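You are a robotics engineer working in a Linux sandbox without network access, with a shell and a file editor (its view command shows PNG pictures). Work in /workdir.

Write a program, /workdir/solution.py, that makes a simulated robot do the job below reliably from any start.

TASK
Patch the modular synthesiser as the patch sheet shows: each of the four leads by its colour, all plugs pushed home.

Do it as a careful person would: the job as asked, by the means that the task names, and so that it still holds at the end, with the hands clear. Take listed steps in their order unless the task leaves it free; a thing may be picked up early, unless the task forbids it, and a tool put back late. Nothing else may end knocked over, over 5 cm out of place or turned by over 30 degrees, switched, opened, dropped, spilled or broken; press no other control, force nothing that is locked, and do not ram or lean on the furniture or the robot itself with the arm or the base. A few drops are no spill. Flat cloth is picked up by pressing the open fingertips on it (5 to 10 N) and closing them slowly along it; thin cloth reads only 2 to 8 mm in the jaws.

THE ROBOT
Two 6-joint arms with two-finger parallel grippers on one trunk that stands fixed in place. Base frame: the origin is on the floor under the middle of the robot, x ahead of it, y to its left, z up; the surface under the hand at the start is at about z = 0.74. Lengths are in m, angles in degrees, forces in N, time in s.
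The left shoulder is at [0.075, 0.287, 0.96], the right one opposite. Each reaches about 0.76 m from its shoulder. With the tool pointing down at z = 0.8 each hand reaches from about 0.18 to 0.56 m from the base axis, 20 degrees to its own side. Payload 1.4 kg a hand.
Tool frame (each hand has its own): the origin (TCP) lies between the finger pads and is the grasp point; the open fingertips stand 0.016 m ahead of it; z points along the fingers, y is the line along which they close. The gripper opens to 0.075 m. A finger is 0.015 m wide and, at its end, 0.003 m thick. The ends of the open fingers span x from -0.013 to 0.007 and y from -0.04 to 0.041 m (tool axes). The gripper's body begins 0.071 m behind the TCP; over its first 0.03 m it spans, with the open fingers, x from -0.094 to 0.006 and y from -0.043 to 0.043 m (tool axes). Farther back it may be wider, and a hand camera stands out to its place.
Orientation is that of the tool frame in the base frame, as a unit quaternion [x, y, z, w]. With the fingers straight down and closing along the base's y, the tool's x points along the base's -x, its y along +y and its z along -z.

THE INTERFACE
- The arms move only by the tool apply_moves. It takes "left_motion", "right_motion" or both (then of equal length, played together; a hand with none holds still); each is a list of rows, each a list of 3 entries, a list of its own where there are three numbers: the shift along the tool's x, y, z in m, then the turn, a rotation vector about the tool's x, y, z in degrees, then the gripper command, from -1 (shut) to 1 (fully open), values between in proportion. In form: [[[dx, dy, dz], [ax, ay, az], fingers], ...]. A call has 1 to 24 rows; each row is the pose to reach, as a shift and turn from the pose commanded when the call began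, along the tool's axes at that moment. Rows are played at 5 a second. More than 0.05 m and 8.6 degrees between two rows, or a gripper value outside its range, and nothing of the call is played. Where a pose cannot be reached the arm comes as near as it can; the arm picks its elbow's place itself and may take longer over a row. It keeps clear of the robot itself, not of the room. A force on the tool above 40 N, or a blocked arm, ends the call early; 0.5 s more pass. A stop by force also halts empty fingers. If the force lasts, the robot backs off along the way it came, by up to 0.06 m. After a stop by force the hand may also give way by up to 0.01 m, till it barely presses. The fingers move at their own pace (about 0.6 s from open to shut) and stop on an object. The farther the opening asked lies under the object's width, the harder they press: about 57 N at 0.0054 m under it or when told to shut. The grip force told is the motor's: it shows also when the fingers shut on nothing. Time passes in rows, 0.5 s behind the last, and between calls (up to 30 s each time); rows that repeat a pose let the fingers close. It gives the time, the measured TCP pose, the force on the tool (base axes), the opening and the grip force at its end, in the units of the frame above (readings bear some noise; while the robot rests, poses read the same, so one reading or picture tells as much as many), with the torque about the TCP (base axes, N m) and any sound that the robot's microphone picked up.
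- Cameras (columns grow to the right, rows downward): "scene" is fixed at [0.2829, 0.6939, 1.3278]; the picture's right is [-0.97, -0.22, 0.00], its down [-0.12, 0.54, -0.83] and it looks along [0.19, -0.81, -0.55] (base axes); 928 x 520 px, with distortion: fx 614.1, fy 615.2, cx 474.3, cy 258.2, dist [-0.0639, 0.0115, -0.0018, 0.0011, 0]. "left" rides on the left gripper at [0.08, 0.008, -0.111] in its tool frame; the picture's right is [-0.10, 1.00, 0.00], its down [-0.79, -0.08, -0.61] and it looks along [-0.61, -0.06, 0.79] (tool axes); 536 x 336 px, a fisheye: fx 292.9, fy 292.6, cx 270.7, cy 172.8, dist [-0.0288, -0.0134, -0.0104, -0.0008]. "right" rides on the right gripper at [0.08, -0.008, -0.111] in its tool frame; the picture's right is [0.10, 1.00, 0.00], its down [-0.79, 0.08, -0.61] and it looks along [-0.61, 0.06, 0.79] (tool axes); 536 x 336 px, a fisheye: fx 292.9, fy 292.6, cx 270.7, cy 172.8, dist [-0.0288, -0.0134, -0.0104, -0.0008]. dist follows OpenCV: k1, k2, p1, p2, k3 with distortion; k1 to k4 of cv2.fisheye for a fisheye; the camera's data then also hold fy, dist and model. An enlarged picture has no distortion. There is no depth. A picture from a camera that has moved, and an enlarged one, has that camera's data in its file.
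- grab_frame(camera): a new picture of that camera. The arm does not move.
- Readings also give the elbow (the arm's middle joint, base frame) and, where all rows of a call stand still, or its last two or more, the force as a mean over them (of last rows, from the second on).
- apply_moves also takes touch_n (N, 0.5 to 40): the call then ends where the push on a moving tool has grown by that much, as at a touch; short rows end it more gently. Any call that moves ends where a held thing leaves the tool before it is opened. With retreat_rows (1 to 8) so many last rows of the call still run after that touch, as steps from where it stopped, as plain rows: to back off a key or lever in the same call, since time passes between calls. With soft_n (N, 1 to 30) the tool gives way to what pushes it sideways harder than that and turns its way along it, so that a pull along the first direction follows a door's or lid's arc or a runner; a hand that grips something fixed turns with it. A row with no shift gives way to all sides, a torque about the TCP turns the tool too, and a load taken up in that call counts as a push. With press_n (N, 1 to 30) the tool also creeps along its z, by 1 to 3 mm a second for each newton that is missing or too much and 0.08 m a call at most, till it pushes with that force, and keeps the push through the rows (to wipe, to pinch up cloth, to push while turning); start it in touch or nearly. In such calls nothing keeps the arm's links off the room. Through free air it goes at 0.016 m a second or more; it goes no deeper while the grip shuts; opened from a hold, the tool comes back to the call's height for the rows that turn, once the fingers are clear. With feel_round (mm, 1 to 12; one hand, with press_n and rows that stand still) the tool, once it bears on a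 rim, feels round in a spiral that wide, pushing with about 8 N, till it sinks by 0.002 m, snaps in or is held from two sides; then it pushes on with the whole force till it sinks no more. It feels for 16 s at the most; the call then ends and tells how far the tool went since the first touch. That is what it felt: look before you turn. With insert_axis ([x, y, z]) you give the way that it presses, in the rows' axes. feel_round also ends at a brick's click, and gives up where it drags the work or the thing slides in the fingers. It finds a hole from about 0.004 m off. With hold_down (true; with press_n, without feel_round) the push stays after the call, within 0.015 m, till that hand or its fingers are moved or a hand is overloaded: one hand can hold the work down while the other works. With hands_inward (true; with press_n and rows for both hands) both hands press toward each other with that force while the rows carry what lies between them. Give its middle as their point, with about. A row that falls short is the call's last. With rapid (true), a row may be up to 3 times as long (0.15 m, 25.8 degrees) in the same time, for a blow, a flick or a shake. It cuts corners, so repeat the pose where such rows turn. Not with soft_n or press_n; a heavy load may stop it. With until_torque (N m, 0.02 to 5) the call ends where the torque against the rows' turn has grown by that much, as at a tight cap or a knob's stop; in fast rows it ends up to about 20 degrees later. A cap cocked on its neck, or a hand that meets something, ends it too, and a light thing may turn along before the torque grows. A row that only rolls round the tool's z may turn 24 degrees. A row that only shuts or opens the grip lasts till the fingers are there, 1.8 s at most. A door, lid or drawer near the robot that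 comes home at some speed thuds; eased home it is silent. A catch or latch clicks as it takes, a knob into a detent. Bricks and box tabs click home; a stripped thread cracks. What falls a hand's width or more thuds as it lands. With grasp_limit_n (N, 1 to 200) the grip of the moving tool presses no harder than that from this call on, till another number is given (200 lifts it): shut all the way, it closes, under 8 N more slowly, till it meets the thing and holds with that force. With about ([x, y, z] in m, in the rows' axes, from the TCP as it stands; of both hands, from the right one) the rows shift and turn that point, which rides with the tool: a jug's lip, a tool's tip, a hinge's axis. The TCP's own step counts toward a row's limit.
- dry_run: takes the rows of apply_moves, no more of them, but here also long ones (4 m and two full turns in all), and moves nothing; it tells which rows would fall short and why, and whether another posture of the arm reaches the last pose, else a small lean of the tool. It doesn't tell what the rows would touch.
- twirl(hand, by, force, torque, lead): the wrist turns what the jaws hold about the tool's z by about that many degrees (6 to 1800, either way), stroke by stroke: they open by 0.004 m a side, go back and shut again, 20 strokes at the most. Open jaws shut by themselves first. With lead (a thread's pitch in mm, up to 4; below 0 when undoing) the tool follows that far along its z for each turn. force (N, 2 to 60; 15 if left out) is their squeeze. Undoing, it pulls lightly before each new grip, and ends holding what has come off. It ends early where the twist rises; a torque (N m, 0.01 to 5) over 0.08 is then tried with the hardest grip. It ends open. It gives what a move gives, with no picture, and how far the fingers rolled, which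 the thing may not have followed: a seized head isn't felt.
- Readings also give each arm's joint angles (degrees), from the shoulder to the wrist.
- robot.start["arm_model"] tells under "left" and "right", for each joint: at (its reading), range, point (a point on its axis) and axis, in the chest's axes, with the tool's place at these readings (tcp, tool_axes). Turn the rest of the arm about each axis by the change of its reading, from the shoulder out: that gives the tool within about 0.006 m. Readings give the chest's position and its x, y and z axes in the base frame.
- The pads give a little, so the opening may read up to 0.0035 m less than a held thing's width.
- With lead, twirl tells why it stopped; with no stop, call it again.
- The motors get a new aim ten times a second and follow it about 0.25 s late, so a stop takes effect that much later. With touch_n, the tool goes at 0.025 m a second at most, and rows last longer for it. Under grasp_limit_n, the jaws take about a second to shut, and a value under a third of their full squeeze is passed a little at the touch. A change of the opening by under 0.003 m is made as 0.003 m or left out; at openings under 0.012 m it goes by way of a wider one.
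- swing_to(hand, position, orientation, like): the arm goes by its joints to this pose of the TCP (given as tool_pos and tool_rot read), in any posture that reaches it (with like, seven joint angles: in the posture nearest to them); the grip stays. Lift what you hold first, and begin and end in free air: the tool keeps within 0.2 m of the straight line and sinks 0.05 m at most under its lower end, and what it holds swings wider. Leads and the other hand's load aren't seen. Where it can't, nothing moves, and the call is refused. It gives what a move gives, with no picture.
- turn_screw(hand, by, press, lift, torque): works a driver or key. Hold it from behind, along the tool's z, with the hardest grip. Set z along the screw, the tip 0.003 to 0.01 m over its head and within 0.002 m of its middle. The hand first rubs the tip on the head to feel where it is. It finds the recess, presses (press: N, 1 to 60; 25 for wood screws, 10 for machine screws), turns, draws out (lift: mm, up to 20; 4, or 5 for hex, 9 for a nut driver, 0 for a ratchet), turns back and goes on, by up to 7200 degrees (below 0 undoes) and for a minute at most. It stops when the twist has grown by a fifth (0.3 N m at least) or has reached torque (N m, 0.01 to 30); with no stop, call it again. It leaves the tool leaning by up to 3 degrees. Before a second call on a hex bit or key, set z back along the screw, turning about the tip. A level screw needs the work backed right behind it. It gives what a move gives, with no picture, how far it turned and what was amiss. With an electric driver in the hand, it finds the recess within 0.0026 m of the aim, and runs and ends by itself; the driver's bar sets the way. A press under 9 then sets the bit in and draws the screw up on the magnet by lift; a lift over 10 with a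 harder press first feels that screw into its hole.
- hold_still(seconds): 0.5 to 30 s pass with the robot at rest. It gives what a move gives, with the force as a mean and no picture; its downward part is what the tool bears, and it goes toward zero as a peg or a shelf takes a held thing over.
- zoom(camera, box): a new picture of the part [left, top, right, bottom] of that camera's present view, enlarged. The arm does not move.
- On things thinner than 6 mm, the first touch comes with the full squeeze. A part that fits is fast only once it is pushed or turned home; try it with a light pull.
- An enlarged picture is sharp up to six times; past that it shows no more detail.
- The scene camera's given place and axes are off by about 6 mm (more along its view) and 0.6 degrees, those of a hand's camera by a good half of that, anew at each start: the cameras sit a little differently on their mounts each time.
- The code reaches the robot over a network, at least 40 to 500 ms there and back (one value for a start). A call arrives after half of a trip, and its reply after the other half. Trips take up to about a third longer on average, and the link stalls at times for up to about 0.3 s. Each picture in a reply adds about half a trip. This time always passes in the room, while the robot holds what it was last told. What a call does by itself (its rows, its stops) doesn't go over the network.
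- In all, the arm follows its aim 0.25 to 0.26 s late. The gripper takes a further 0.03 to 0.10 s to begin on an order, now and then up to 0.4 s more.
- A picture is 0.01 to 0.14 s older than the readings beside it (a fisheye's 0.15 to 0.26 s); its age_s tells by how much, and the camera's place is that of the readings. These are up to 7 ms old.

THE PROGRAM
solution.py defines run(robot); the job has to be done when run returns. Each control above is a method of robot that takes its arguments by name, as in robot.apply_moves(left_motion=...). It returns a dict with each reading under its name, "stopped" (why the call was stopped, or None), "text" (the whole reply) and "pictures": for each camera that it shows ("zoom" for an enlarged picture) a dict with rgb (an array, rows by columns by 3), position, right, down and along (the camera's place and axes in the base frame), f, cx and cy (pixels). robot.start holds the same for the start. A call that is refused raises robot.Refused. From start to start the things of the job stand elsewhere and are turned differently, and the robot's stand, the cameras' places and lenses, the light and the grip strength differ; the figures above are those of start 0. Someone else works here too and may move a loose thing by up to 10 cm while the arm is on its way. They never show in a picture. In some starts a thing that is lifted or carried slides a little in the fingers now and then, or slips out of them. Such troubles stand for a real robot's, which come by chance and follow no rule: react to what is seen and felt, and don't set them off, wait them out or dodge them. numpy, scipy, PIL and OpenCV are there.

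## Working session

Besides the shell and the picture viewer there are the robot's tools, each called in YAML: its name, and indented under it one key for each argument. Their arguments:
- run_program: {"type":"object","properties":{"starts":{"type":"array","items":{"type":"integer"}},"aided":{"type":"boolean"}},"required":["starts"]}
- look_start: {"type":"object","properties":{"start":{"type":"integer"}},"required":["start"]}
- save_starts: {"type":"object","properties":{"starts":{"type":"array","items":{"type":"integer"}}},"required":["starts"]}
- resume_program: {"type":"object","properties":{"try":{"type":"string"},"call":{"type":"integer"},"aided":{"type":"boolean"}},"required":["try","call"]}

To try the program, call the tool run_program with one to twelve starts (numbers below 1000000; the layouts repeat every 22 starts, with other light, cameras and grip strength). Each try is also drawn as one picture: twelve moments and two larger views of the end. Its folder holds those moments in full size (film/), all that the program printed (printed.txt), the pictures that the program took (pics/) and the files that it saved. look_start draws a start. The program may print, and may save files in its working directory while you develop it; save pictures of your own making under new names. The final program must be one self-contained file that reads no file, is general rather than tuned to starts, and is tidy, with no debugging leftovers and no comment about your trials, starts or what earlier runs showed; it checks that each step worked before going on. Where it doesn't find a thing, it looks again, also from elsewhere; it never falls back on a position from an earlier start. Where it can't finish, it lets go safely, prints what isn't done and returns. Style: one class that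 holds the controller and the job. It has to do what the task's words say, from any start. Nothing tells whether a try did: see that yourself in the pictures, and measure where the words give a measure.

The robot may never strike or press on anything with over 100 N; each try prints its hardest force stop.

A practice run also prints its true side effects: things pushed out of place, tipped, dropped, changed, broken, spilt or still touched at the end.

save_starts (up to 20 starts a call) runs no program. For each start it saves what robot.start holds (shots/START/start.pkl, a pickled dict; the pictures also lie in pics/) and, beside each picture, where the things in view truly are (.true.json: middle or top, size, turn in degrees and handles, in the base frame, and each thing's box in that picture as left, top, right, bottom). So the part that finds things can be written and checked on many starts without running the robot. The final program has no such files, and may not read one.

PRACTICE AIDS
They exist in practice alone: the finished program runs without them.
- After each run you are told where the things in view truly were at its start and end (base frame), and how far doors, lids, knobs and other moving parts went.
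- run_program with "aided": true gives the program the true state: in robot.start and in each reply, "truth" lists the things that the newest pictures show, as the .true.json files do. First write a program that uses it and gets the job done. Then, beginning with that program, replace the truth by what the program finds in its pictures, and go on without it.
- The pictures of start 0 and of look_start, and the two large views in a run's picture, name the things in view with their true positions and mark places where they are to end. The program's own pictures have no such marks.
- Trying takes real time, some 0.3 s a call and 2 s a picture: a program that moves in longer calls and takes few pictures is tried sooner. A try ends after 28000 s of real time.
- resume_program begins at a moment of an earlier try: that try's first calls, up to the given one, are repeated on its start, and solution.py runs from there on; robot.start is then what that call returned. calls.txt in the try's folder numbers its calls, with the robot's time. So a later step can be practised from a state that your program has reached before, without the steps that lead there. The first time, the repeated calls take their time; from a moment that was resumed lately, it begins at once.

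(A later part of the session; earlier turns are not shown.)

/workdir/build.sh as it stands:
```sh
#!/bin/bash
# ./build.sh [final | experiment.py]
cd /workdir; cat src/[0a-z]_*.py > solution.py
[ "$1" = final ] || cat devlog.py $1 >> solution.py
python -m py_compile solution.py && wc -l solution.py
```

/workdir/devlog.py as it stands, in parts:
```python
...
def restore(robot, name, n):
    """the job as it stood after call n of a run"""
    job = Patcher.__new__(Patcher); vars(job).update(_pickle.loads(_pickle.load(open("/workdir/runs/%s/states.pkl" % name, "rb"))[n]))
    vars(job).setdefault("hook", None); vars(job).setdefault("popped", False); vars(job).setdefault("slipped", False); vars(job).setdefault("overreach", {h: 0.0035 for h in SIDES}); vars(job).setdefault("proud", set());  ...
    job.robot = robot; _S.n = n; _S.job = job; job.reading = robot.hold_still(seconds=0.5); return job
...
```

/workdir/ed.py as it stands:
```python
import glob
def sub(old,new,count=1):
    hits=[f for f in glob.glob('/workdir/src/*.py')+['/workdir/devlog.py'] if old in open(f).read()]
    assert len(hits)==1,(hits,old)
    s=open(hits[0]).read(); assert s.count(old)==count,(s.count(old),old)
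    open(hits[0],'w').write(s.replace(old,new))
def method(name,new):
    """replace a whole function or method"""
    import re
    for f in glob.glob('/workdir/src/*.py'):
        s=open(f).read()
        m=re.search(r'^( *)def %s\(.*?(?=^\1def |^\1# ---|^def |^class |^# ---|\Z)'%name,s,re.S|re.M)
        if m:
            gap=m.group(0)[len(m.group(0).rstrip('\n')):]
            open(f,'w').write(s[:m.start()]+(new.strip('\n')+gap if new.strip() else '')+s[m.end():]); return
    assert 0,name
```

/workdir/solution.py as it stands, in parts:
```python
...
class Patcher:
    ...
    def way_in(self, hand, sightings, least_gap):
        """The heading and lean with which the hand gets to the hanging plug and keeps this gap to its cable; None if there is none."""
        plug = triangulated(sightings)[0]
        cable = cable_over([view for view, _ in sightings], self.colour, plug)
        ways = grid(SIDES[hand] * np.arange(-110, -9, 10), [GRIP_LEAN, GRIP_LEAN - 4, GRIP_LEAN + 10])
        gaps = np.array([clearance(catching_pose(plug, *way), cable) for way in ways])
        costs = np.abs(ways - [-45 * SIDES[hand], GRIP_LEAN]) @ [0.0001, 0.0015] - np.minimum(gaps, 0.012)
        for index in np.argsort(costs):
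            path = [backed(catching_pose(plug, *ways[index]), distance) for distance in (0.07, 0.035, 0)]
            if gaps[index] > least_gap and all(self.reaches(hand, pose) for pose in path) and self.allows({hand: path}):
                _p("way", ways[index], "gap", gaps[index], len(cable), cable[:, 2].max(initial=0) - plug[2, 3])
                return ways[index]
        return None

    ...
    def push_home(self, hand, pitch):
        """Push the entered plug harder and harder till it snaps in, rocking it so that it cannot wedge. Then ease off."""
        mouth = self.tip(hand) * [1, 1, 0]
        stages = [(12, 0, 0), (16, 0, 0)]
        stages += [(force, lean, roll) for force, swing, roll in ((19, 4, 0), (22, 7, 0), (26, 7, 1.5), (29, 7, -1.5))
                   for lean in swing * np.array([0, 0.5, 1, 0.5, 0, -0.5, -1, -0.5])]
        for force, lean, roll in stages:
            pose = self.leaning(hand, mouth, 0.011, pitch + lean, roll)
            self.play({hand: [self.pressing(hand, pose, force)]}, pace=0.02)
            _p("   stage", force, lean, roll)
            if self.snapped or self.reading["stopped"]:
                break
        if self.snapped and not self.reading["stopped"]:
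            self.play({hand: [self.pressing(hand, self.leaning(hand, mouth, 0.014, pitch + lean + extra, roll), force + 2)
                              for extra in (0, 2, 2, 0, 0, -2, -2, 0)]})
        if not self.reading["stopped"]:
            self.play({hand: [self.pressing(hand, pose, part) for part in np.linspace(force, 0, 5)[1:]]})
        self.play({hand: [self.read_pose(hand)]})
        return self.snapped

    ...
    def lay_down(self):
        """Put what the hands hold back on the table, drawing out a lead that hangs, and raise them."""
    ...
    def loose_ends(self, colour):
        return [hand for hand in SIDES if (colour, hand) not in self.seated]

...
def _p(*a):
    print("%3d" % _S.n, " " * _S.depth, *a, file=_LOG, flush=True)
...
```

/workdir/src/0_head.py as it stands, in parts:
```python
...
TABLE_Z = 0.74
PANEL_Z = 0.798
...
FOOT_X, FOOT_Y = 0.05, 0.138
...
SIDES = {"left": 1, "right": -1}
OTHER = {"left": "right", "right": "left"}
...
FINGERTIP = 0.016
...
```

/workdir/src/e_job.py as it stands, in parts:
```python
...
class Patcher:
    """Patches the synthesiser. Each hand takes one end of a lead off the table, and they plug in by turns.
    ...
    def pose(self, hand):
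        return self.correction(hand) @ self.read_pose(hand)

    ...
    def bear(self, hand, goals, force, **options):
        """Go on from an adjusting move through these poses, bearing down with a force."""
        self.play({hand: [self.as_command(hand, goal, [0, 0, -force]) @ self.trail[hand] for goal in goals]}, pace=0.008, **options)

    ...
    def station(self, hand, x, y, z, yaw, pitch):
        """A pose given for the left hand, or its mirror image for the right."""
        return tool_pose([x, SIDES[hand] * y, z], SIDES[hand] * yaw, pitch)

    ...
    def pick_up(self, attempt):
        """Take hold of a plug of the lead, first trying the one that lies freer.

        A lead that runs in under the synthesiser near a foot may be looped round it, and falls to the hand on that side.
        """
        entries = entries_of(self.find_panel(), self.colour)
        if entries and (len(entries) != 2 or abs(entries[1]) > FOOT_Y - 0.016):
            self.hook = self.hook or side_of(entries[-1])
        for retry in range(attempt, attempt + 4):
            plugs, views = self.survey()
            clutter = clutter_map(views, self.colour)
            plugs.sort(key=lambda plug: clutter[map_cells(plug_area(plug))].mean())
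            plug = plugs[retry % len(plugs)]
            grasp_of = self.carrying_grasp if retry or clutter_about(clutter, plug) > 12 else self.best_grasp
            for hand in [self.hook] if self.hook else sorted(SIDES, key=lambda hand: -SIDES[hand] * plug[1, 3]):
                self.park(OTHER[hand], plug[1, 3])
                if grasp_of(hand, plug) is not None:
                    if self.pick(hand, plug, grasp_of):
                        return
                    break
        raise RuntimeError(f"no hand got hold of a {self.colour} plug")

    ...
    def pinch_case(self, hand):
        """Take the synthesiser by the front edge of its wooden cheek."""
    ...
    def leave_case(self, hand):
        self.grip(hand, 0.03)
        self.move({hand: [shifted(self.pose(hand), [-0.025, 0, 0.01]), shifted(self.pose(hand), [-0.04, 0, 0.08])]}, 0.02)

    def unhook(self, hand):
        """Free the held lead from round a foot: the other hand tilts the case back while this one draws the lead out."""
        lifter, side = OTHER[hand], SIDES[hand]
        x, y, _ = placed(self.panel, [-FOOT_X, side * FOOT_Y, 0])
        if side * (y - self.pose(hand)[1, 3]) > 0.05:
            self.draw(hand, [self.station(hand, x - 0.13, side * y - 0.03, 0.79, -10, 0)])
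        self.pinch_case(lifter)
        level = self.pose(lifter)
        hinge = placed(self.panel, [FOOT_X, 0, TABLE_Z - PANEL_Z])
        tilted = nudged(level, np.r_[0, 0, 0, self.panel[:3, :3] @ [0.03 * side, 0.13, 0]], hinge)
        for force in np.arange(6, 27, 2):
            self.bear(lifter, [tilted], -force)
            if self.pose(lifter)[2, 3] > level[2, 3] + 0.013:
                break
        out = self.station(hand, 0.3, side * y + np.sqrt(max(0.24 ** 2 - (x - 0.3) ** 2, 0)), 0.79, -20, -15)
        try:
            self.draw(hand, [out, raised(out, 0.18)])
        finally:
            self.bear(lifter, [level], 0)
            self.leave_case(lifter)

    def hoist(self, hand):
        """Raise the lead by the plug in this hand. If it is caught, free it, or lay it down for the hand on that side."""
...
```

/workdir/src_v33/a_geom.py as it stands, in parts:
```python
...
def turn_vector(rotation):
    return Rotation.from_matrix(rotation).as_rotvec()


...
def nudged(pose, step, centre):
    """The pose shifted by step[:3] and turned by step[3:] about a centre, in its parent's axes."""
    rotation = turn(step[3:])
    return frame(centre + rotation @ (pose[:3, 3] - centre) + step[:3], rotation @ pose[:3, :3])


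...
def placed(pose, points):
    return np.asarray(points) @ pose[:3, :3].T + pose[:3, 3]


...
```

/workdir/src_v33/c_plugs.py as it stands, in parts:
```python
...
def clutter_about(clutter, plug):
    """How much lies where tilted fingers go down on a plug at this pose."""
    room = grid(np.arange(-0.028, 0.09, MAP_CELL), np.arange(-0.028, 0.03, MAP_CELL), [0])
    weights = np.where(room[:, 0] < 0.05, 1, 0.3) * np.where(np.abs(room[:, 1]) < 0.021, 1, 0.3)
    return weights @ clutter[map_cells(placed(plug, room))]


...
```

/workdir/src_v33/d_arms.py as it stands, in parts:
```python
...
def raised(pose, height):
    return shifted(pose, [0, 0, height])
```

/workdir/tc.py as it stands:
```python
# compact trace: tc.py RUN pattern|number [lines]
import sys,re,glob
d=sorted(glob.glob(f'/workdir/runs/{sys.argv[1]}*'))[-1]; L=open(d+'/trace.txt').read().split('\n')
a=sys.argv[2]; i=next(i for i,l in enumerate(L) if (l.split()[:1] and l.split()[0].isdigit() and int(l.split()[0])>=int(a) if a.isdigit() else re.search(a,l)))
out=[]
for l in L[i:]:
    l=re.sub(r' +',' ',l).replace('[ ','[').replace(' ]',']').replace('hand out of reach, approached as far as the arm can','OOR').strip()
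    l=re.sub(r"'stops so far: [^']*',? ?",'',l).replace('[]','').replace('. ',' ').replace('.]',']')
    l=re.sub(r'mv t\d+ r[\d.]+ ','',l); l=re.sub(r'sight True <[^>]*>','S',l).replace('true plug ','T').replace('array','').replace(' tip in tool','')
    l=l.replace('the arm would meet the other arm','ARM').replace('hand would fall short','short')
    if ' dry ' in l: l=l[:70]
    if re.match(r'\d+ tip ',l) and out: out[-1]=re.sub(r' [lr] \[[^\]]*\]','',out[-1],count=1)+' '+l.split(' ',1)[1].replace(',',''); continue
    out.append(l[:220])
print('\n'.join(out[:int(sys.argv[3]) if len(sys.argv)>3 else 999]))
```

View /workdir/view/m.png

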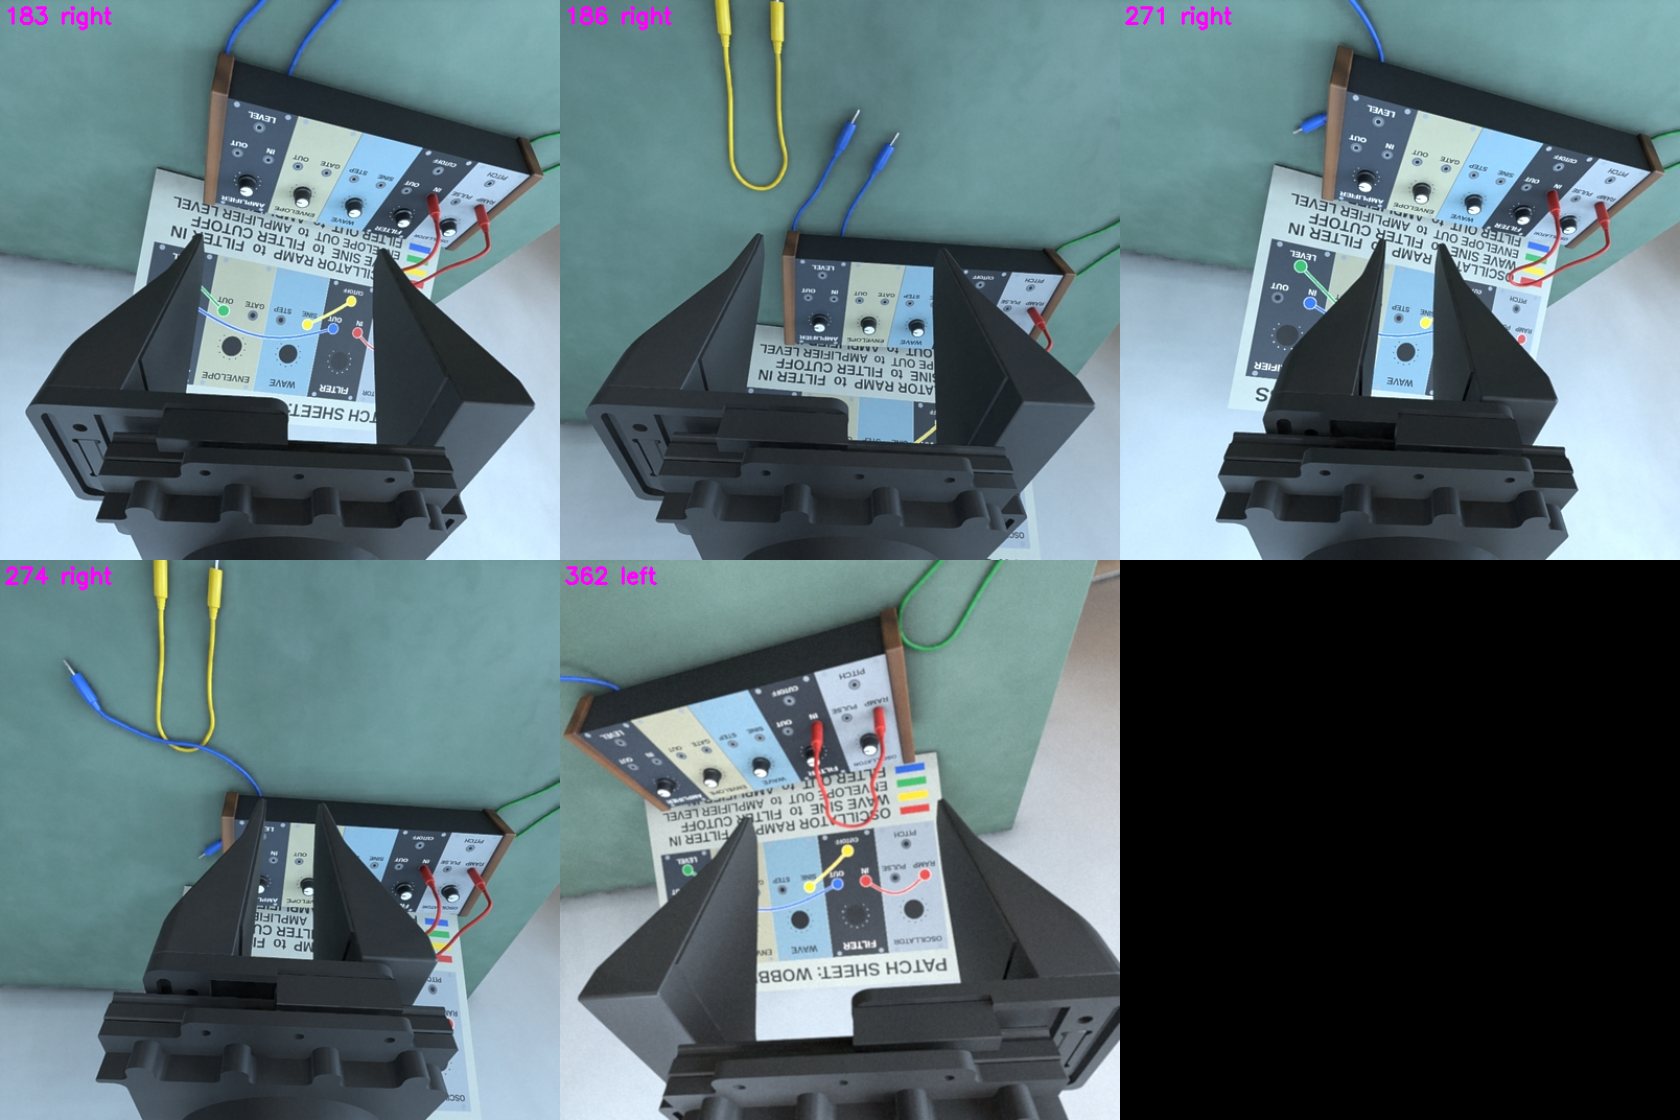

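```bash
cd /workdir && cat > x8.py <<'EOF'

def experiment(robot):
    j = restore(robot, "037_start238", 205); hand, lifter, side = "right", "left", -1
    def knobs():
        T = {}
        for cam in ("scene", "left", "right"):
            for t in robot.zoom(camera=cam, box=[0, 0, 536, 336] if cam != "scene" else [0, 0, 928, 520])["truth"]:
                if "knob" in t["name"]: T[t["name"][:3]] = np.round(np.array(t["centre"]) * 1e3).astype(int).tolist()
                if t["name"] == "modular synthesiser": T["syn"] = (np.round(np.array(t["centre"]) * 1e3).astype(int).tolist(), t["tilt"], t["foot_top_z"])
        return T
    for roll in (0.03, 0.07, 0.11, 0.16):
        j.pinch_case(lifter)
        level = j.pose(lifter)
        hinge = placed(j.panel, [FOOT_X, 0, TABLE_Z - PANEL_Z])
        tilted = nudged(level, np.r_[0, 0, 0, j.panel[:3, :3] @ [0, 0.13, 0]], hinge)
        tilted = nudged(tilted, np.r_[0, 0, 0, j.panel[:3, :3] @ [roll * side, 0, 0]], placed(tilted, [0, 0, FINGERTIP]))
        for force in np.arange(6, 27, 2):
            j.bear(lifter, [tilted], -force)
            if j.pose(lifter)[2, 3] > level[2, 3] + 0.015:
                break
        print(roll, force, (j.pose(lifter)[:3, 3] - level[:3, 3]) * 1e3, np.degrees(turn_vector(j.pose(lifter)[:3, :3] @ level[:3, :3].T)), j.reading["left_force"], j.reading["left_ft_torque"], j.reading["left_width"], knobs())
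        j.bear(lifter, [level], 0)
        j.leave_case(lifter)
    print(knobs())
EOF
./build.sh x8.py
```

```text
1854 solution.py
```

resume_program:
  try: "037_start238"
  call: 205
  aided: true

```text
start 238: the program ran to its end; ended at 391 s after 77 calls; force stops 0; side effects: ms blue lead a is still touched; picture: runs/038_start238/film.png
truly, at the start (base frame, m): red synthesiser lead middle [0.47, 0.147, 0.742]; red patch plug middle [0.381, 0.118, 0.745], turned -59.0 degrees; red patch plug middle [0.404, 0.079, 0.746], turned -57.0 degrees; yellow synthesiser lead middle [0.347, -0.202, 0.743]; yellow patch plug middle [0.255, -0.18, 0.745], turned -90.0 degrees; yellow patch plug middle [0.255, -0.224, 0.745], turned -90.0 degrees; green synthesiser lead middle [0.447, 0.205, 0.745]; green patch plug middle [0.391, 0.28, 0.745], turned -129.0 degrees; green patch plug middle [0.36, 0.242, 0.745], turned -127.0 degrees; blue synthesiser lead middle [0.429, -0.127, 0.743]; blue patch plug middle [0.354, -0.072, 0.745], turned -113.0 degrees; blue patch plug middle [0.337, -0.112, 0.745], turned -113.0 degrees; oscillator knob middle [0.54, 0.113, 0.805], turned to 0.0 degrees (shut -135.0, open 135.0); filter knob middle [0.54, 0.053, 0.805], turned to 0.0 degrees (shut -135.0, open 135.0); amplifier knob middle [0.543, -0.127, 0.805], turned to 0.0 degrees (shut -135.0, open 135.0); envelope knob middle [0.542, -0.067, 0.805], turned to 0.0 degrees (shut -135.0, open 135.0)
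truly, at the end (base frame, m): red synthesiser lead middle [0.56, 0.104, 0.854]; red patch plug middle [0.512, 0.087, 0.808], turned 168.0 degrees; red patch plug middle [0.517, 0.146, 0.808], turned -48.0 degrees; yellow synthesiser lead middle [0.347, -0.202, 0.743]; yellow patch plug middle [0.255, -0.18, 0.745], turned -90.0 degrees; yellow patch plug middle [0.255, -0.224, 0.745], turned -90.0 degrees; green synthesiser lead middle [0.447, 0.208, 0.743]; green patch plug middle [0.391, 0.28, 0.745], turned -129.0 degrees; green patch plug middle [0.367, 0.256, 0.745], turned -133.0 degrees; blue synthesiser lead middle [0.425, -0.119, 0.749]; blue patch plug middle [0.339, -0.118, 0.776], turned -80.0 degrees; blue patch plug middle [0.338, -0.119, 0.745], turned -105.0 degrees; oscillator knob middle [0.549, 0.129, 0.805], turned to 0.0 degrees (shut -135.0, open 135.0); filter knob middle [0.544, 0.069, 0.805], turned to 0.0 degrees (shut -135.0, open 135.0); wave knob middle [0.54, 0.009, 0.805], turned to 0.0 degrees (shut -135.0, open 135.0); amplifier knob middle [0.53, -0.11, 0.805], turned to 0.0 degrees (shut -135.0, open 135.0)
truly, parts that move: oscillator knob turns from -135 (shut) to 135 (open) degrees: 0 at the start, 0 to 0 on the way, 0 at the end; filter knob turns from -135 (shut) to 135 (open) degrees: 0 at the start, 0 to 0 on the way, 0 at the end; amplifier knob turns from -135 (shut) to 135 (open) degrees: 0 at the start, 0 to 0 on the way, 0 at the end; envelope knob turns from -135 (shut) to 135 (open) degrees: 0 at the start, 0 to 0 on the way, 0 at the end; wave knob turns from -135 (shut) to 135 (open) degrees: 0 at the start, 0 to 0 on the way, 0 at the end
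0.03 16 [ 7.4 -0.2 15.2] [-0.6  6.9 -0.8] [2.6, -2.8, -14.7] [0.66, 0.53, 0.1] 0.0139 {'osc': [547, 114, 808], 'fil': [547, 54, 808], 'syn': ([523, -6, 775], 5, [0.739, 0.811]), 'wav': [548, -6, 808]}
0.07 16 [ 6.8 -0.5 16.3] [-1.7  7.  -1.7] [1.6, -3.3, -14.4] [0.98, 0.56, 0.14] 0.0143 {'osc': [546, 114, 808], 'fil': [546, 54, 808], 'syn': ([522, -7, 775], 6, [0.739, 0.812]), 'wav': [547, -6, 808]}
0.11 18 [ 6.1 -0.  15.3] [-2.9  7.1 -2.9] [1.5, -4.4, -16.2] [1.27, 0.72, 0.08] 0.0144 {'osc': [544, 114, 808], 'fil': [545, 54, 808], 'syn': ([521, -6, 775], 5, [0.739, 0.812]), 'wav': [546, -6, 808]}
0.16 22 [ 99.8 -23.1 153.9] [-21.8 -21.3   0.5] [-0.6, -0.2, 0.4] [0.06, 0.0, 0.01] 0.0 {'osc': [549, 129, 805], 'fil': [544, 69, 805], 'wav': [540, 9, 805], 'amp': [530, -110, 805]}
{'osc': [549, 129, 805], 'fil': [544, 69, 805], 'wav': [540, 9, 805], 'amp': [530, -110, 805]}
calls 282 real 838
```

```bash
cd /workdir && cat > /tmp/p.py <<'EOF'
from ed import *
method('unhook','''
    def unhook(self, hand):
        """Free the held lead from round a foot: the other hand tilts the case back while this one draws the lead out, low down."""
        lifter, side, low = OTHER[hand], SIDES[hand], TABLE_Z + 0.036
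        x, y, _ = placed(self.panel, [-FOOT_X, side * FOOT_Y, 0])
        before = self.station(hand, x - 0.14, max(side * y - 0.03, min(side * self.pose(hand)[1, 3], side * y + 0.08)), low, -10, 0)
        self.draw(hand, [before])
        self.pinch_case(lifter)
        level = self.pose(lifter)
        hinge = placed(self.panel, [FOOT_X, 0, TABLE_Z - PANEL_Z])
        tilted = nudged(level, np.r_[0, 0, 0, self.panel[:3, :3] @ [0.03 * side, 0.21, 0]], hinge)
        for force in np.arange(6, 23, 2):
            self.bear(lifter, [tilted], -force)
            if self.pose(lifter)[2, 3] > level[2, 3] + 0.022:
                break
        out = self.station(hand, 0.3, side * y + np.sqrt(max(0.24 ** 2 - (x - 0.3) ** 2, 0)), low, -20, -15)
        try:
            self.draw(hand, [out, raised(out, 0.19)])
        finally:
            self.bear(lifter, [level], 0)
            self.leave_case(lifter)
''')
sub('''if retry or clutter_about(clutter, plug) > 12 else''','''if retry or self.hook or clutter_about(clutter, plug) > 12 else''')
EOF
PYTHONPATH=. python /tmp/p.py; cat > x8.py <<'EOF'

def experiment(robot):
    import sys
    N = {-75: 200}.get(round(robot.start["right_tool_pos"][1] * 1e3), 299)
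    j = restore(robot, "037_start238", N)
    f = Patcher.draw
    def draw(j, hand, path):
        r = f(j, hand, path)
        for t in robot.zoom(camera="scene", box=[0, 0, 928, 520])["truth"]:
            if t["name"] in ("modular synthesiser", "blue patch plug"): print(r, t["name"], t["centre"], t["tilt"], t["yaw"])
        return r
    Patcher.draw = draw
    j.hoist("right")
EOF
./build.sh x8.py; python tc.py 037_start238 299 2
```

```text
1843 solution.py
299 2 r [348.1 -307.3 768] [31.7 -0.8 0.8] F[0.1 -0.4 -1] w8.7 g52
299 < pick True
```

resume_program:
  try: "037_start238"
  call: 200
  aided: true

```text
start 238: the program ran to its end; ended at 332 s after 46 calls; force stops 0; side effects: ms blue lead a is still touched; picture: runs/039_start238/film.png
truly, at the start (base frame, m): red synthesiser lead middle [0.47, 0.147, 0.742]; red patch plug middle [0.381, 0.118, 0.745], turned -59.0 degrees; red patch plug middle [0.404, 0.079, 0.746], turned -57.0 degrees; yellow synthesiser lead middle [0.347, -0.202, 0.743]; yellow patch plug middle [0.255, -0.18, 0.745], turned -90.0 degrees; yellow patch plug middle [0.255, -0.224, 0.745], turned -90.0 degrees; green synthesiser lead middle [0.447, 0.205, 0.745]; green patch plug middle [0.391, 0.28, 0.745], turned -129.0 degrees; green patch plug middle [0.36, 0.242, 0.745], turned -127.0 degrees; blue synthesiser lead middle [0.429, -0.127, 0.743]; blue patch plug middle [0.354, -0.072, 0.745], turned -113.0 degrees; blue patch plug middle [0.337, -0.112, 0.745], turned -113.0 degrees; oscillator knob middle [0.54, 0.113, 0.805], turned to 0.0 degrees (shut -135.0, open 135.0); filter knob middle [0.54, 0.053, 0.805], turned to 0.0 degrees (shut -135.0, open 135.0); amplifier knob middle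 [0.543, -0.127, 0.805], turned to 0.0 degrees (shut -135.0, open 135.0); envelope knob middle [0.542, -0.067, 0.805], turned to 0.0 degrees (shut -135.0, open 135.0)
truly, at the end (base frame, m): red synthesiser lead middle [0.552, 0.089, 0.854]; red patch plug middle [0.506, 0.068, 0.808], turned 175.0 degrees; red patch plug middle [0.506, 0.128, 0.808], turned -45.0 degrees; yellow synthesiser lead middle [0.339, -0.232, 0.743]; yellow patch plug middle [0.256, -0.182, 0.745], turned -108.0 degrees; yellow patch plug middle [0.247, -0.225, 0.745], turned -108.0 degrees; green synthesiser lead middle [0.447, 0.208, 0.743]; green patch plug middle [0.391, 0.28, 0.745], turned -129.0 degrees; green patch plug middle [0.367, 0.256, 0.745], turned -133.0 degrees; blue synthesiser lead middle [0.426, -0.285, 0.913]; blue patch plug middle [0.376, -0.312, 1.017], turned -90.0 degrees; blue patch plug middle [0.39, -0.264, 0.762], turned 4.0 degrees; oscillator knob middle [0.54, 0.113, 0.805], turned to 0.0 degrees (shut -135.0, open 135.0); amplifier knob middle [0.542, -0.127, 0.805], turned to 0.0 degrees (shut -135.0, open 135.0); filter knob middle [0.54, 0.053, 0.805], turned to 0.0 degrees (shut -135.0, open 135.0); envelope knob middle [0.542, -0.067, 0.805], turned to 0.0 degrees (shut -135.0, open 135.0)
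truly, parts that move: oscillator knob turns from -135 (shut) to 135 (open) degrees: 0 at the start, 0 to 0 on the way, 0 at the end; filter knob turns from -135 (shut) to 135 (open) degrees: 0 at the start, 0 to 0 on the way, 0 at the end; amplifier knob turns from -135 (shut) to 135 (open) degrees: 0 at the start, 0 to 0 on the way, 0 at the end; envelope knob turns from -135 (shut) to 135 (open) degrees: 0 at the start, 0 to 0 on the way, 0 at the end; wave knob turns from -135 (shut) to 135 (open) degrees: 0 at the start, 0 to 0 on the way, 0 at the end
True blue patch plug [0.333, -0.117, 0.762] 89 -80.0
True blue patch plug [0.344, -0.119, 0.745] 90 -117.0
True modular synthesiser [0.519, -0.007, 0.77] 0 -89.0
True blue patch plug [0.294, -0.314, 0.951] 104 -70.0
True blue patch plug [0.358, -0.208, 0.758] 44 -45.0
True modular synthesiser [0.527, -0.006, 0.779] 8 -90.0
True blue patch plug [0.376, -0.312, 1.017] 71 -90.0
True blue patch plug [0.39, -0.264, 0.762] 25 4.0
calls 246 real 681
```

resume_program:
  try: "037_start238"
  call: 299
  aided: true

```text
start 238: the program ran to its end; ended at 471 s after 40 calls; force stops 0; side effects: ms blue lead a is still touched; picture: runs/040_start238/film.png
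truly, at the start (base frame, m): red synthesiser lead middle [0.47, 0.147, 0.742]; red patch plug middle [0.381, 0.118, 0.745], turned -59.0 degrees; red patch plug middle [0.404, 0.079, 0.746], turned -57.0 degrees; yellow synthesiser lead middle [0.347, -0.202, 0.743]; yellow patch plug middle [0.255, -0.18, 0.745], turned -90.0 degrees; yellow patch plug middle [0.255, -0.224, 0.745], turned -90.0 degrees; green synthesiser lead middle [0.447, 0.205, 0.745]; green patch plug middle [0.391, 0.28, 0.745], turned -129.0 degrees; green patch plug middle [0.36, 0.242, 0.745], turned -127.0 degrees; blue synthesiser lead middle [0.429, -0.127, 0.743]; blue patch plug middle [0.354, -0.072, 0.745], turned -113.0 degrees; blue patch plug middle [0.337, -0.112, 0.745], turned -113.0 degrees; oscillator knob middle [0.54, 0.113, 0.805], turned to 0.0 degrees (shut -135.0, open 135.0); filter knob middle [0.54, 0.053, 0.805], turned to 0.0 degrees (shut -135.0, open 135.0); amplifier knob middle [0.543, -0.127, 0.805], turned to 0.0 degrees (shut -135.0, open 135.0); envelope knob middle [0.542, -0.067, 0.805], turned to 0.0 degrees (shut -135.0, open 135.0)
truly, at the end (base frame, m): red synthesiser lead middle [0.551, 0.09, 0.854]; red patch plug middle [0.504, 0.068, 0.808], turned 173.0 degrees; red patch plug middle [0.504, 0.128, 0.808], turned -42.0 degrees; yellow synthesiser lead middle [0.347, -0.212, 0.743]; yellow patch plug middle [0.257, -0.18, 0.745], turned -96.0 degrees; yellow patch plug middle [0.254, -0.224, 0.745], turned -95.0 degrees; green synthesiser lead middle [0.447, 0.208, 0.743]; green patch plug middle [0.391, 0.28, 0.745], turned -129.0 degrees; green patch plug middle [0.367, 0.256, 0.745], turned -133.0 degrees; blue synthesiser lead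 middle [0.446, -0.268, 0.928]; blue patch plug middle [0.378, -0.311, 1.018], turned -80.0 degrees; blue patch plug middle [0.46, -0.29, 0.78], turned 77.0 degrees; oscillator knob middle [0.538, 0.114, 0.805], turned to -0.0 degrees (shut -135.0, open 135.0); amplifier knob middle [0.541, -0.126, 0.805], turned to -0.0 degrees (shut -135.0, open 135.0); filter knob middle [0.538, 0.054, 0.805], turned to -0.0 degrees (shut -135.0, open 135.0); envelope knob middle [0.54, -0.066, 0.805], turned to -0.0 degrees (shut -135.0, open 135.0)
truly, parts that move: oscillator knob turns from -135 (shut) to 135 (open) degrees: 0 at the start, 0 to 0 on the way, -0 at the end; filter knob turns from -135 (shut) to 135 (open) degrees: 0 at the start, 0 to 0 on the way, -0 at the end; amplifier knob turns from -135 (shut) to 135 (open) degrees: 0 at the start, 0 to 0 on the way, -0 at the end; envelope knob turns from -135 (shut) to 135 (open) degrees: 0 at the start, 0 to 0 on the way, -0 at the end; wave knob turns from -135 (shut) to 135 (open) degrees: 0 at the start, 0 to 0 on the way, -0 at the end
True blue patch plug [0.325, -0.227, 0.763] 87 -78.0
True blue patch plug [0.537, -0.19, 0.746] 94 40.0
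True modular synthesiser [0.517, -0.007, 0.77] 0 -89.0
True blue patch plug [0.294, -0.314, 0.953] 101 -74.0
True blue patch plug [0.452, -0.255, 0.752] 61 94.0
True modular synthesiser [0.525, -0.006, 0.779] 9 -90.0
True blue patch plug [0.378, -0.311, 1.018] 67 -80.0
True blue patch plug [0.458, -0.289, 0.779] 16 77.0
calls 339 real 405
```

```bash
cd /workdir && ./build.sh && rm -rf src_v33 && cp -r src src_v33 && cat sm.py | head -40; python sm.py 037 | cut -c1-230
```

```text
1830 solution.py
# summary per run: sm.py RUNPREFIX
import sys,re,glob
for d in sorted(glob.glob(f'/workdir/runs/{sys.argv[1]}*')):
    L=open(d+'/trace.txt').read().split('\n'); print(d.split('/')[-1]); cur=''
    stage='';tilt='';holes=0;F=''
    for l in L:
        w=l.split()
        if len(w)<2: continue
        if '> patch_lead' in l: col=w[3][0].upper()
        elif '> take_lead' in l:
            if cur: print(cur)
            cur=' %s@%s '%(col,w[0])
        elif '< draw_out False' in l: cur+=' FAST ' 
        elif '> pick ' in l: cur+=w[3][0]+('P' if 'plugging' in l else 'B' if 'best' in l else 'C')
        elif '< pick ' in l or '< regrip' in l: cur+=' ' if 'True' in l else '! '
        elif '> unhook' in l: cur+='UNHOOK@%s '%w[0]
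        elif '< draw False' in l: cur+='SNAG@%s '%w[0]
        elif '> catch ' in l: cur+='c'+w[3][0]
        elif '< close_in' in l: cur+=' ' if 'True' in l else '!@%s '%w[0]
        elif '< locate_hanging []' in l: cur+='?@%s '%w[0]
        elif '> retake' in l: cur+='RETAKE '
        elif w[1]=='lean' and w[2]=='False': cur+=' LEAN!@%s '%w[0]
        elif '> regrip' in l: cur+='g'
        elif '> seat' in l: holes=0; n=0; cur+='| %s@%s'%(w[3][0],w[0]); tilt=''
        elif '> find_hole' in l: holes+=1
        elif 'sight' in l and 'true plug' in l and holes==1 and '< find_hole' not in cur[-1:] and not tilt: tilt=l.split('tilt')[1].strip()
        elif '> push_home' in l: cur+=' t%s h%d e%s'%(tilt,holes,w[4]); n=0
        elif ' stage ' in l: n+=1; stage='%s/%s'%(w[2],w[3])
        elif '< push_home' in l: cur+=' n%d %s %s'%(n,stage,'ok' if 'True' in l else 'NO')
        elif '> let_go' in l: cur+=' .'
        elif '< gap_under' in l: cur+=' g%.1f '%(float(w[3])*1e3) if w[3]!='None' else ' gNone '
        elif w[1]=='!': cur+=' [%s %s] '%(w[0],' '.join(w[2:])[:70]) if ' '.join(w[3:])[:40] not in cur[-90:] else ''
        elif w[1]=='mv' and ('blocked' in l or 'force on' in l.lower() or 'exceed' in l): cur+=' STOP@%s '%w[0]
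        if 'INJECT' in l: cur+=' {%s} '%' '.join(w[2:5])
        if '> unplug' in l: cur+='UNPLUG@%s '%w[0]
        if '> lay_down' in l and '> take_lead' not in l: cur+='LAY '
        if 'thud' in l: cur+=' THUD@%s '%w[0]
    print(cur)
037_start221
 R@20 lB UNHOOK@40 cr cl | r@126 t0 h1 e0 n7 19/0.0 ok . g0.0 | l@156 t0 h1 e0 n3 19/0.0 ok . g-0.0 LAY 
 B@183 rB cl cr | l@283 t0 h1 e0 n2 16/0 ok . g-0.1 | r@308 t0 h1 e0 n3 19/0.0 ok . g-0.1 LAY 
 Y@335 rB cl | r@388 t0 h1 e0 n2 16/0 ok . g-0.2 | l@411 t0 h1 e0 n2 16/0 ok . g0.1 LAY 
 G@437 lB cr | l@491 t1 h1 e0 n3 19/0.0 ok . g-0.1 | r@513 t1 h1 e0 n4 19/2.0 ok . g0.3 LAY 
037_start224
 R@22 lB SNAG@52 UNHOOK@52 cr cl | r@151 t1 h1 e0 n2 16/0 ok . g-0.1 | l@174 t2 h1 e0 n3 19/0.0 ok . g-0.2 LAY 
 B@199 lB cr cl | l@275 t0 h1 e0 n4 19/2.0 ok . g0.1 | r@302 t1 h1 e0 n14 22/3.5 ok . g-0.1 LAY 
 Y@338 rB cl | r@391 t1 h1 e0 n2 16/0 ok . g-0.2 | l@416 t3 h1 e0 n7 19/0.0 ok . g0.1 LAY 
 G@445 lB cr | l@499 t1 h1 e0 n3 19/0.0 ok . g-0.1 | r@523 t0 h1 e0 n2 16/0 ok . g-0.0 LAY 
037_start233
 R@20 lB cr!@70  cl | r@117 t0 h1 e0 n3 19/0.0 ok . g0.0 | l@141 t1 h1 e0 n7 19/0.0 ok . g-0.0 LAY 
 B@174 rB UNHOOK@194 cl cr | l@273 t0 h1 e0 n3 19/0.0 ok . g-0.0 | r@297 t1 h1 e0 n8 19/-2.0 ok . g-0.1 LAY 
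 Y@331 rB cl cr | r@407 t0 h1 e0 n3 19/0.0 ok . g-0.1 | l@429 t1 h1 e0 n2 16/0 ok . g0.3 LAY 
 G@453 lB UNHOOK@473 cr cl | l@565 t0 h1 e0 n3 19/0.0 ok . g-0.0 | r@587 t0 h1 e0 n7 19/0.0 ok . g0.1 LAY 
037_start234
 R@20 lB cr cl | r@99 t0 h1 e0 n2 16/0 ok . g-0.1 | l@122 t0 h1 e0 n3 19/0.0 ok . g-0.1 LAY 
 B@147 rB cl cr | l@223 t1 h1 e0 n7 19/0.0 ok . g-0.1 | r@251 t1 h1 e0 n2 16/0 ok . g-0.1 LAY 
 Y@275 rB cl cr | r@358 t1 h1 e0 n7 19/0.0 ok . g-0.2 | l@388 t0 h1 e0 n7 19/0.0 ok . g-0.0 LAY 
 G@427 lB cr | l@480 t1 h1 e0 n3 19/0.0 ok . g-0.2 | r@502 t1 h1 e0 n7 19/0.0 ok . g0.0 LAY 
037_start237
 R@20 rB cl | r@74 t1 h1 e0 n2 16/0 ok . g-0.1 | l@99 t1 h1 e0 n3 19/0.0 ok . g-0.0 LAY 
 B@124 rB cl cr | l@212 t0 h1 e0 n3 19/0.0 ok . g0.0 | r@234 t0 h1 e0 n4 19/2.0 ok . g-0.0 LAY 
 Y@262 rB cl cr | r@353 t1 h1 e0 n5 19/4.0 ok . g-0.1 | l@377 t0 h1 e0 n3 19/0.0 ok . g0.1 LAY 
 G@402 lB cr | l@471 t1 h1 e0 n2 16/0 ok . g-0.1 | r@498 t1 h1 e0 n3 19/0.0 ok . g-0.1 LAY 
037_start238
 R@20 lC UNHOOK@40 cr cl | r@130 t0 h1 e0 n3 19/0.0 ok . g-0.0 | l@154 t0 h1 e0 n2 16/0 ok . g-0.0 LAY 
 B@180 rB UNHOOK@200 SNAG@226 SNAG@235 UNHOOK@235 SNAG@253 SNAG@262 LAY  [266 hoist RuntimeError('the lead is caught under the synthesiser')] 
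 B@268 rC UNHOOK@299 SNAG@318 SNAG@326 UNHOOK@326 SNAG@346 SNAG@354 LAY  [358 hoist RuntimeError('the lead is caught under the synthesiser')] 
 B@360 rC UNHOOK@383 SNAG@402 SNAG@410 UNHOOK@410 SNAG@428 SNAG@436 LAY  [440 hoist RuntimeError('the lead is caught under the synthesiser')] 
 B@442 rC UNHOOK@466 cl cr!@589  | l@613 t0 h1 e0 n3 19/0.0 ok . g-0.1 | r@645 t0 h1 e0 n3 19/0.0 ok . g0.1 LAY 
 Y@672 rB cl | r@732 t1 h1 e0 n3 19/0.0 ok . g-0.1 | l@766 t1 h1 e0 n3 19/0.0 ok . g0.2 LAY 
 G@793 lB cr cl | l@869 t1 h1 e0 n5 19/4.0 ok . g-0.1 | r@897 t0 h1 e0 n2 16/0 ok . g0.1 LAY 
037_start239
 R@20 rB cl cr?@93   LEAN!@117  LEAN!@120 cr | r@170 t0 h1 e0 n2 16/0 ok . g-0.0 | l@191 t0 h1 e0 n2 16/0 ok . g-0.1 LAY 
 B@215 rB cl | l@275 t1 h1 e0 n2 16/0 ok . g0.0 | r@302 t0 h1 e0 n2 16/0 ok . g-0.1 LAY 
 Y@328 rB cl | r@387 t0 h1 e0 n7 19/0.0 ok . g-0.2 | l@415 t0 h1 e0 n2 16/0 ok . g0.1 LAY 
 G@439 lB cr | l@493 t0 h1 e0 n3 19/0.0 ok . g-0.1 | r@519 t1 h1 e0 n2 16/0 ok . g0.0 LAY 
037_start240
 R@21 lC cr | r@82 t0 h1 e0 n3 19/0.0 ok . g0.0 | l@104 t0 h1 e0 n3 19/0.0 ok . g0.0 LAY 
 B@131 lB cr | l@185 t0 h1 e0 n4 19/2.0 ok . g0.1 | r@210 t0 h1 e0 n7 19/0.0 ok . g-0.1 LAY 
 Y@243 rB cl | r@296 t0 h1 e0 n3 19/0.0 ok . g-0.2 | l@320 t1 h1 e0 n2 16/0 ok . g0.2 LAY 
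 G@344 lB cr | l@398 t0 h1 e0 n3 19/0.0 ok . g-0.1 | r@422 t0 h1 e0 n2 16/0 ok . g-0.0 LAY 
037_start241
 R@20 lB cr | r@73 t0 h1 e0 n3 19/0.0 ok . g-0.0 | l@95 t1 h1 e0 n3 19/0.0 ok . g-0.0 LAY 
 B@122 rB cl | l@176 t0 h1 e0 n1 12/0 ok . g-0.1 | r@196 t0 h1 e0 n2 16/0 ok . g-0.1 LAY 
 Y@220 rB cl | r@273 t0 h1 e0 n3 19/0.0 ok . g-0.1 | l@297 t0 h1 e0 n2 16/0 ok . g0.1 LAY 
 G@323 lB SNAG@350 UNHOOK@350 cr cl  LEAN!@456  LEAN!@459 cl!@506  | l@530 t2 h1 e0 n7 19/0.0 ok . g-0.0 | r@556 t0 h1 e0 n2 16/0 ok . g0.1 LAY 
```

```bash
cd /workdir && cat > t55.py <<'EOF'
import re,glob,sys,numpy as np
for f in sorted(sum([glob.glob(f'runs/{p}*/trace.txt') for p in sys.argv[1:]],[])):
    out=[]; cur=None
    for l in open(f):
        if '> push_home' in l: cur=[]; n=0; done=False
        elif '< push_home' in l and cur is not None:
            out.append('%d:%.0f%s'%(n,max(cur or [0]),'' if 'True' in l else '!')); cur=None
        elif cur is not None and not done:
            m=re.search(r'F\[([^\]]*)\]',l)
            if m and ' mv ' in l:
                n+=1
                if 'snap' in l: done=True
                else: cur.append(float(m.group(1).split()[2]))
    if out: print(f.split('/')[1],' '.join('%-6s'%o for o in out))
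EOF
python t55.py 03[0-7]
```

```text
030_start134 3:14   3:13   7:19   2:13   3:16   3:16  
031_start129 6:19   2:12  
031_start134 3:15   3:18   2:12   1:0    22:23  7:21   6:19   3:17  
031_start145 11:17  7:19  
032_start128 1:0    3:17   4:16   3:17   3:13   7:17   3:12  
032_start129 2:10   8:19   14:19  3:15   2:11   17:24  14:20  14:20 
032_start133 8:18   3:15   3:16   11:18  3:14   2:10   4:19   2:11  
032_start136 2:11   7:19   1:0    3:15   2:11   1:0    3:18   2:14  
032_start139 6:17   2:12   2:11   2:10   1:0    1:0    2:12   3:16  
032_start145 7:20   3:16   4:18   3:15   2:12   4:19   4:17   3:19  
035_start220 14:18  2:10   1:0    3:16   2:12   2:10   8:18   2:9   
035_start222 8:20   1:0    2:10   3:12   2:11   2:11   1:0    4:16  
035_start223 2:10   2:9    1:0    2:10   2:12   1:0    2:12   1:0   
035_start225 6:14   10:18  14:19  4:19   2:10   2:9    2:10   2:9   
035_start226 4:18   3:13   1:0    1:0    14:19  2:11   2:10   2:11  
035_start228 4:17   4:14   14:18  1:0    1:0    2:10   2:9    3:14  
035_start229 3:12   3:15   14:19  2:11   14:18  7:17   14:19  2:8   
035_start230 7:17   3:18   4:17   3:13   3:16   6:20   3:12   8:19  
036_start231 2:13   2:10   2:10   2:14   2:10   2:12   2:10   14:19  7:18  
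036_start232 3:18   3:18   2:12   3:14   2:9    3:13   2:11   14:19 
036_start235 2:12   3:17   8:19   1:0    3:15   3:17   2:12  
036_start236 2:9    5:17   4:19   3:13   2:8    3:18   6:17   2:10  
036_start237 2:10   2:10   3:11   7:16   4:18   3:16   7:16   6:16   2:11  
037_start221 7:20   3:14   2:12   3:15   2:11   2:13   3:16   4:17  
037_start224 2:14   3:14   4:18   14:17  2:12   7:20   3:15   2:11  
037_start233 3:14   7:19   3:16   8:17   3:14   2:9    3:12   7:19  
037_start234 2:10   3:14   7:18   2:10   7:18   7:18   3:15   7:20  
037_start237 2:12   3:13   3:14   4:17   5:16   3:13   2:10   3:13  
037_start238 3:14   2:12   3:14   3:15   3:17   3:17   5:19   2:13  
037_start239 2:10   2:10   2:9    2:9    7:19   2:11   3:15   2:11  
037_start240 3:15   3:12   4:15   7:19   3:13   2:10   3:15   2:8   
037_start241 3:13   3:15   1:0    2:9    3:15   2:12   7:19   2:11  
```

```bash
cd /workdir && cat > /tmp/p.py <<'EOF'
from ed import *
sub('''            _p("   stage", force, lean, roll)
''','')
sub('''                _p("way", ways[index], "gap", gaps[index], len(cable), cable[:, 2].max(initial=0) - plug[2, 3])
''','')
method('patch_lead','''
    def tried(self, *steps):
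        """Take steps in turn till one fails, and tell of that. True if none did."""
        try:
            for step in steps:
                step()
        except Exception as trouble:
            print(f"Trouble: {trouble}.")
            return False
        return True

    def patch_lead(self, colour):
        """Plug in both ends of a lead. After a mishap, go on with what is still held."""
        self.colour, self.hook = colour, None
        for self.attempt in range(8):
            if not self.loose_ends(colour):
                break
            if not self.tried(self.take_lead, self.plug_in):
                self.tried(self.back_off)
        self.lay_down()
''')
EOF
echo skip; python - <<'EOF'
import re,glob
s=''.join(open(f).read() for f in sorted(glob.glob('/workdir/src/*.py')))
names=set(re.findall(r'def (\w+)',s))|set(re.findall(r'\b[A-Z][A-Z_]{2,}\b',s))|set(re.findall(r'self\.(\w+)',s))
print([n for n in names if len(re.findall(r'\b%s\b'%n,s))<2])
print(max(map(len,s.split('\n'))), sum(len(l)>140 for l in s.split('\n')), sum(len(l)>130 for l in s.split('\n')), sum(len(l)>120 for l in s.split('\n')))
EOF
python -m pyflakes solution.py 2>&1 | head -3
```

```text
skip
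['LEVEL', 'GATE', 'CUTOFF', 'RAMP', '__init__', 'SINE', 'PULSE', 'MORPH_CLOSE', 'tool_angles', 'STEP', 'PITCH']
149 2 27 74
python3.13: No module named pyflakes
```

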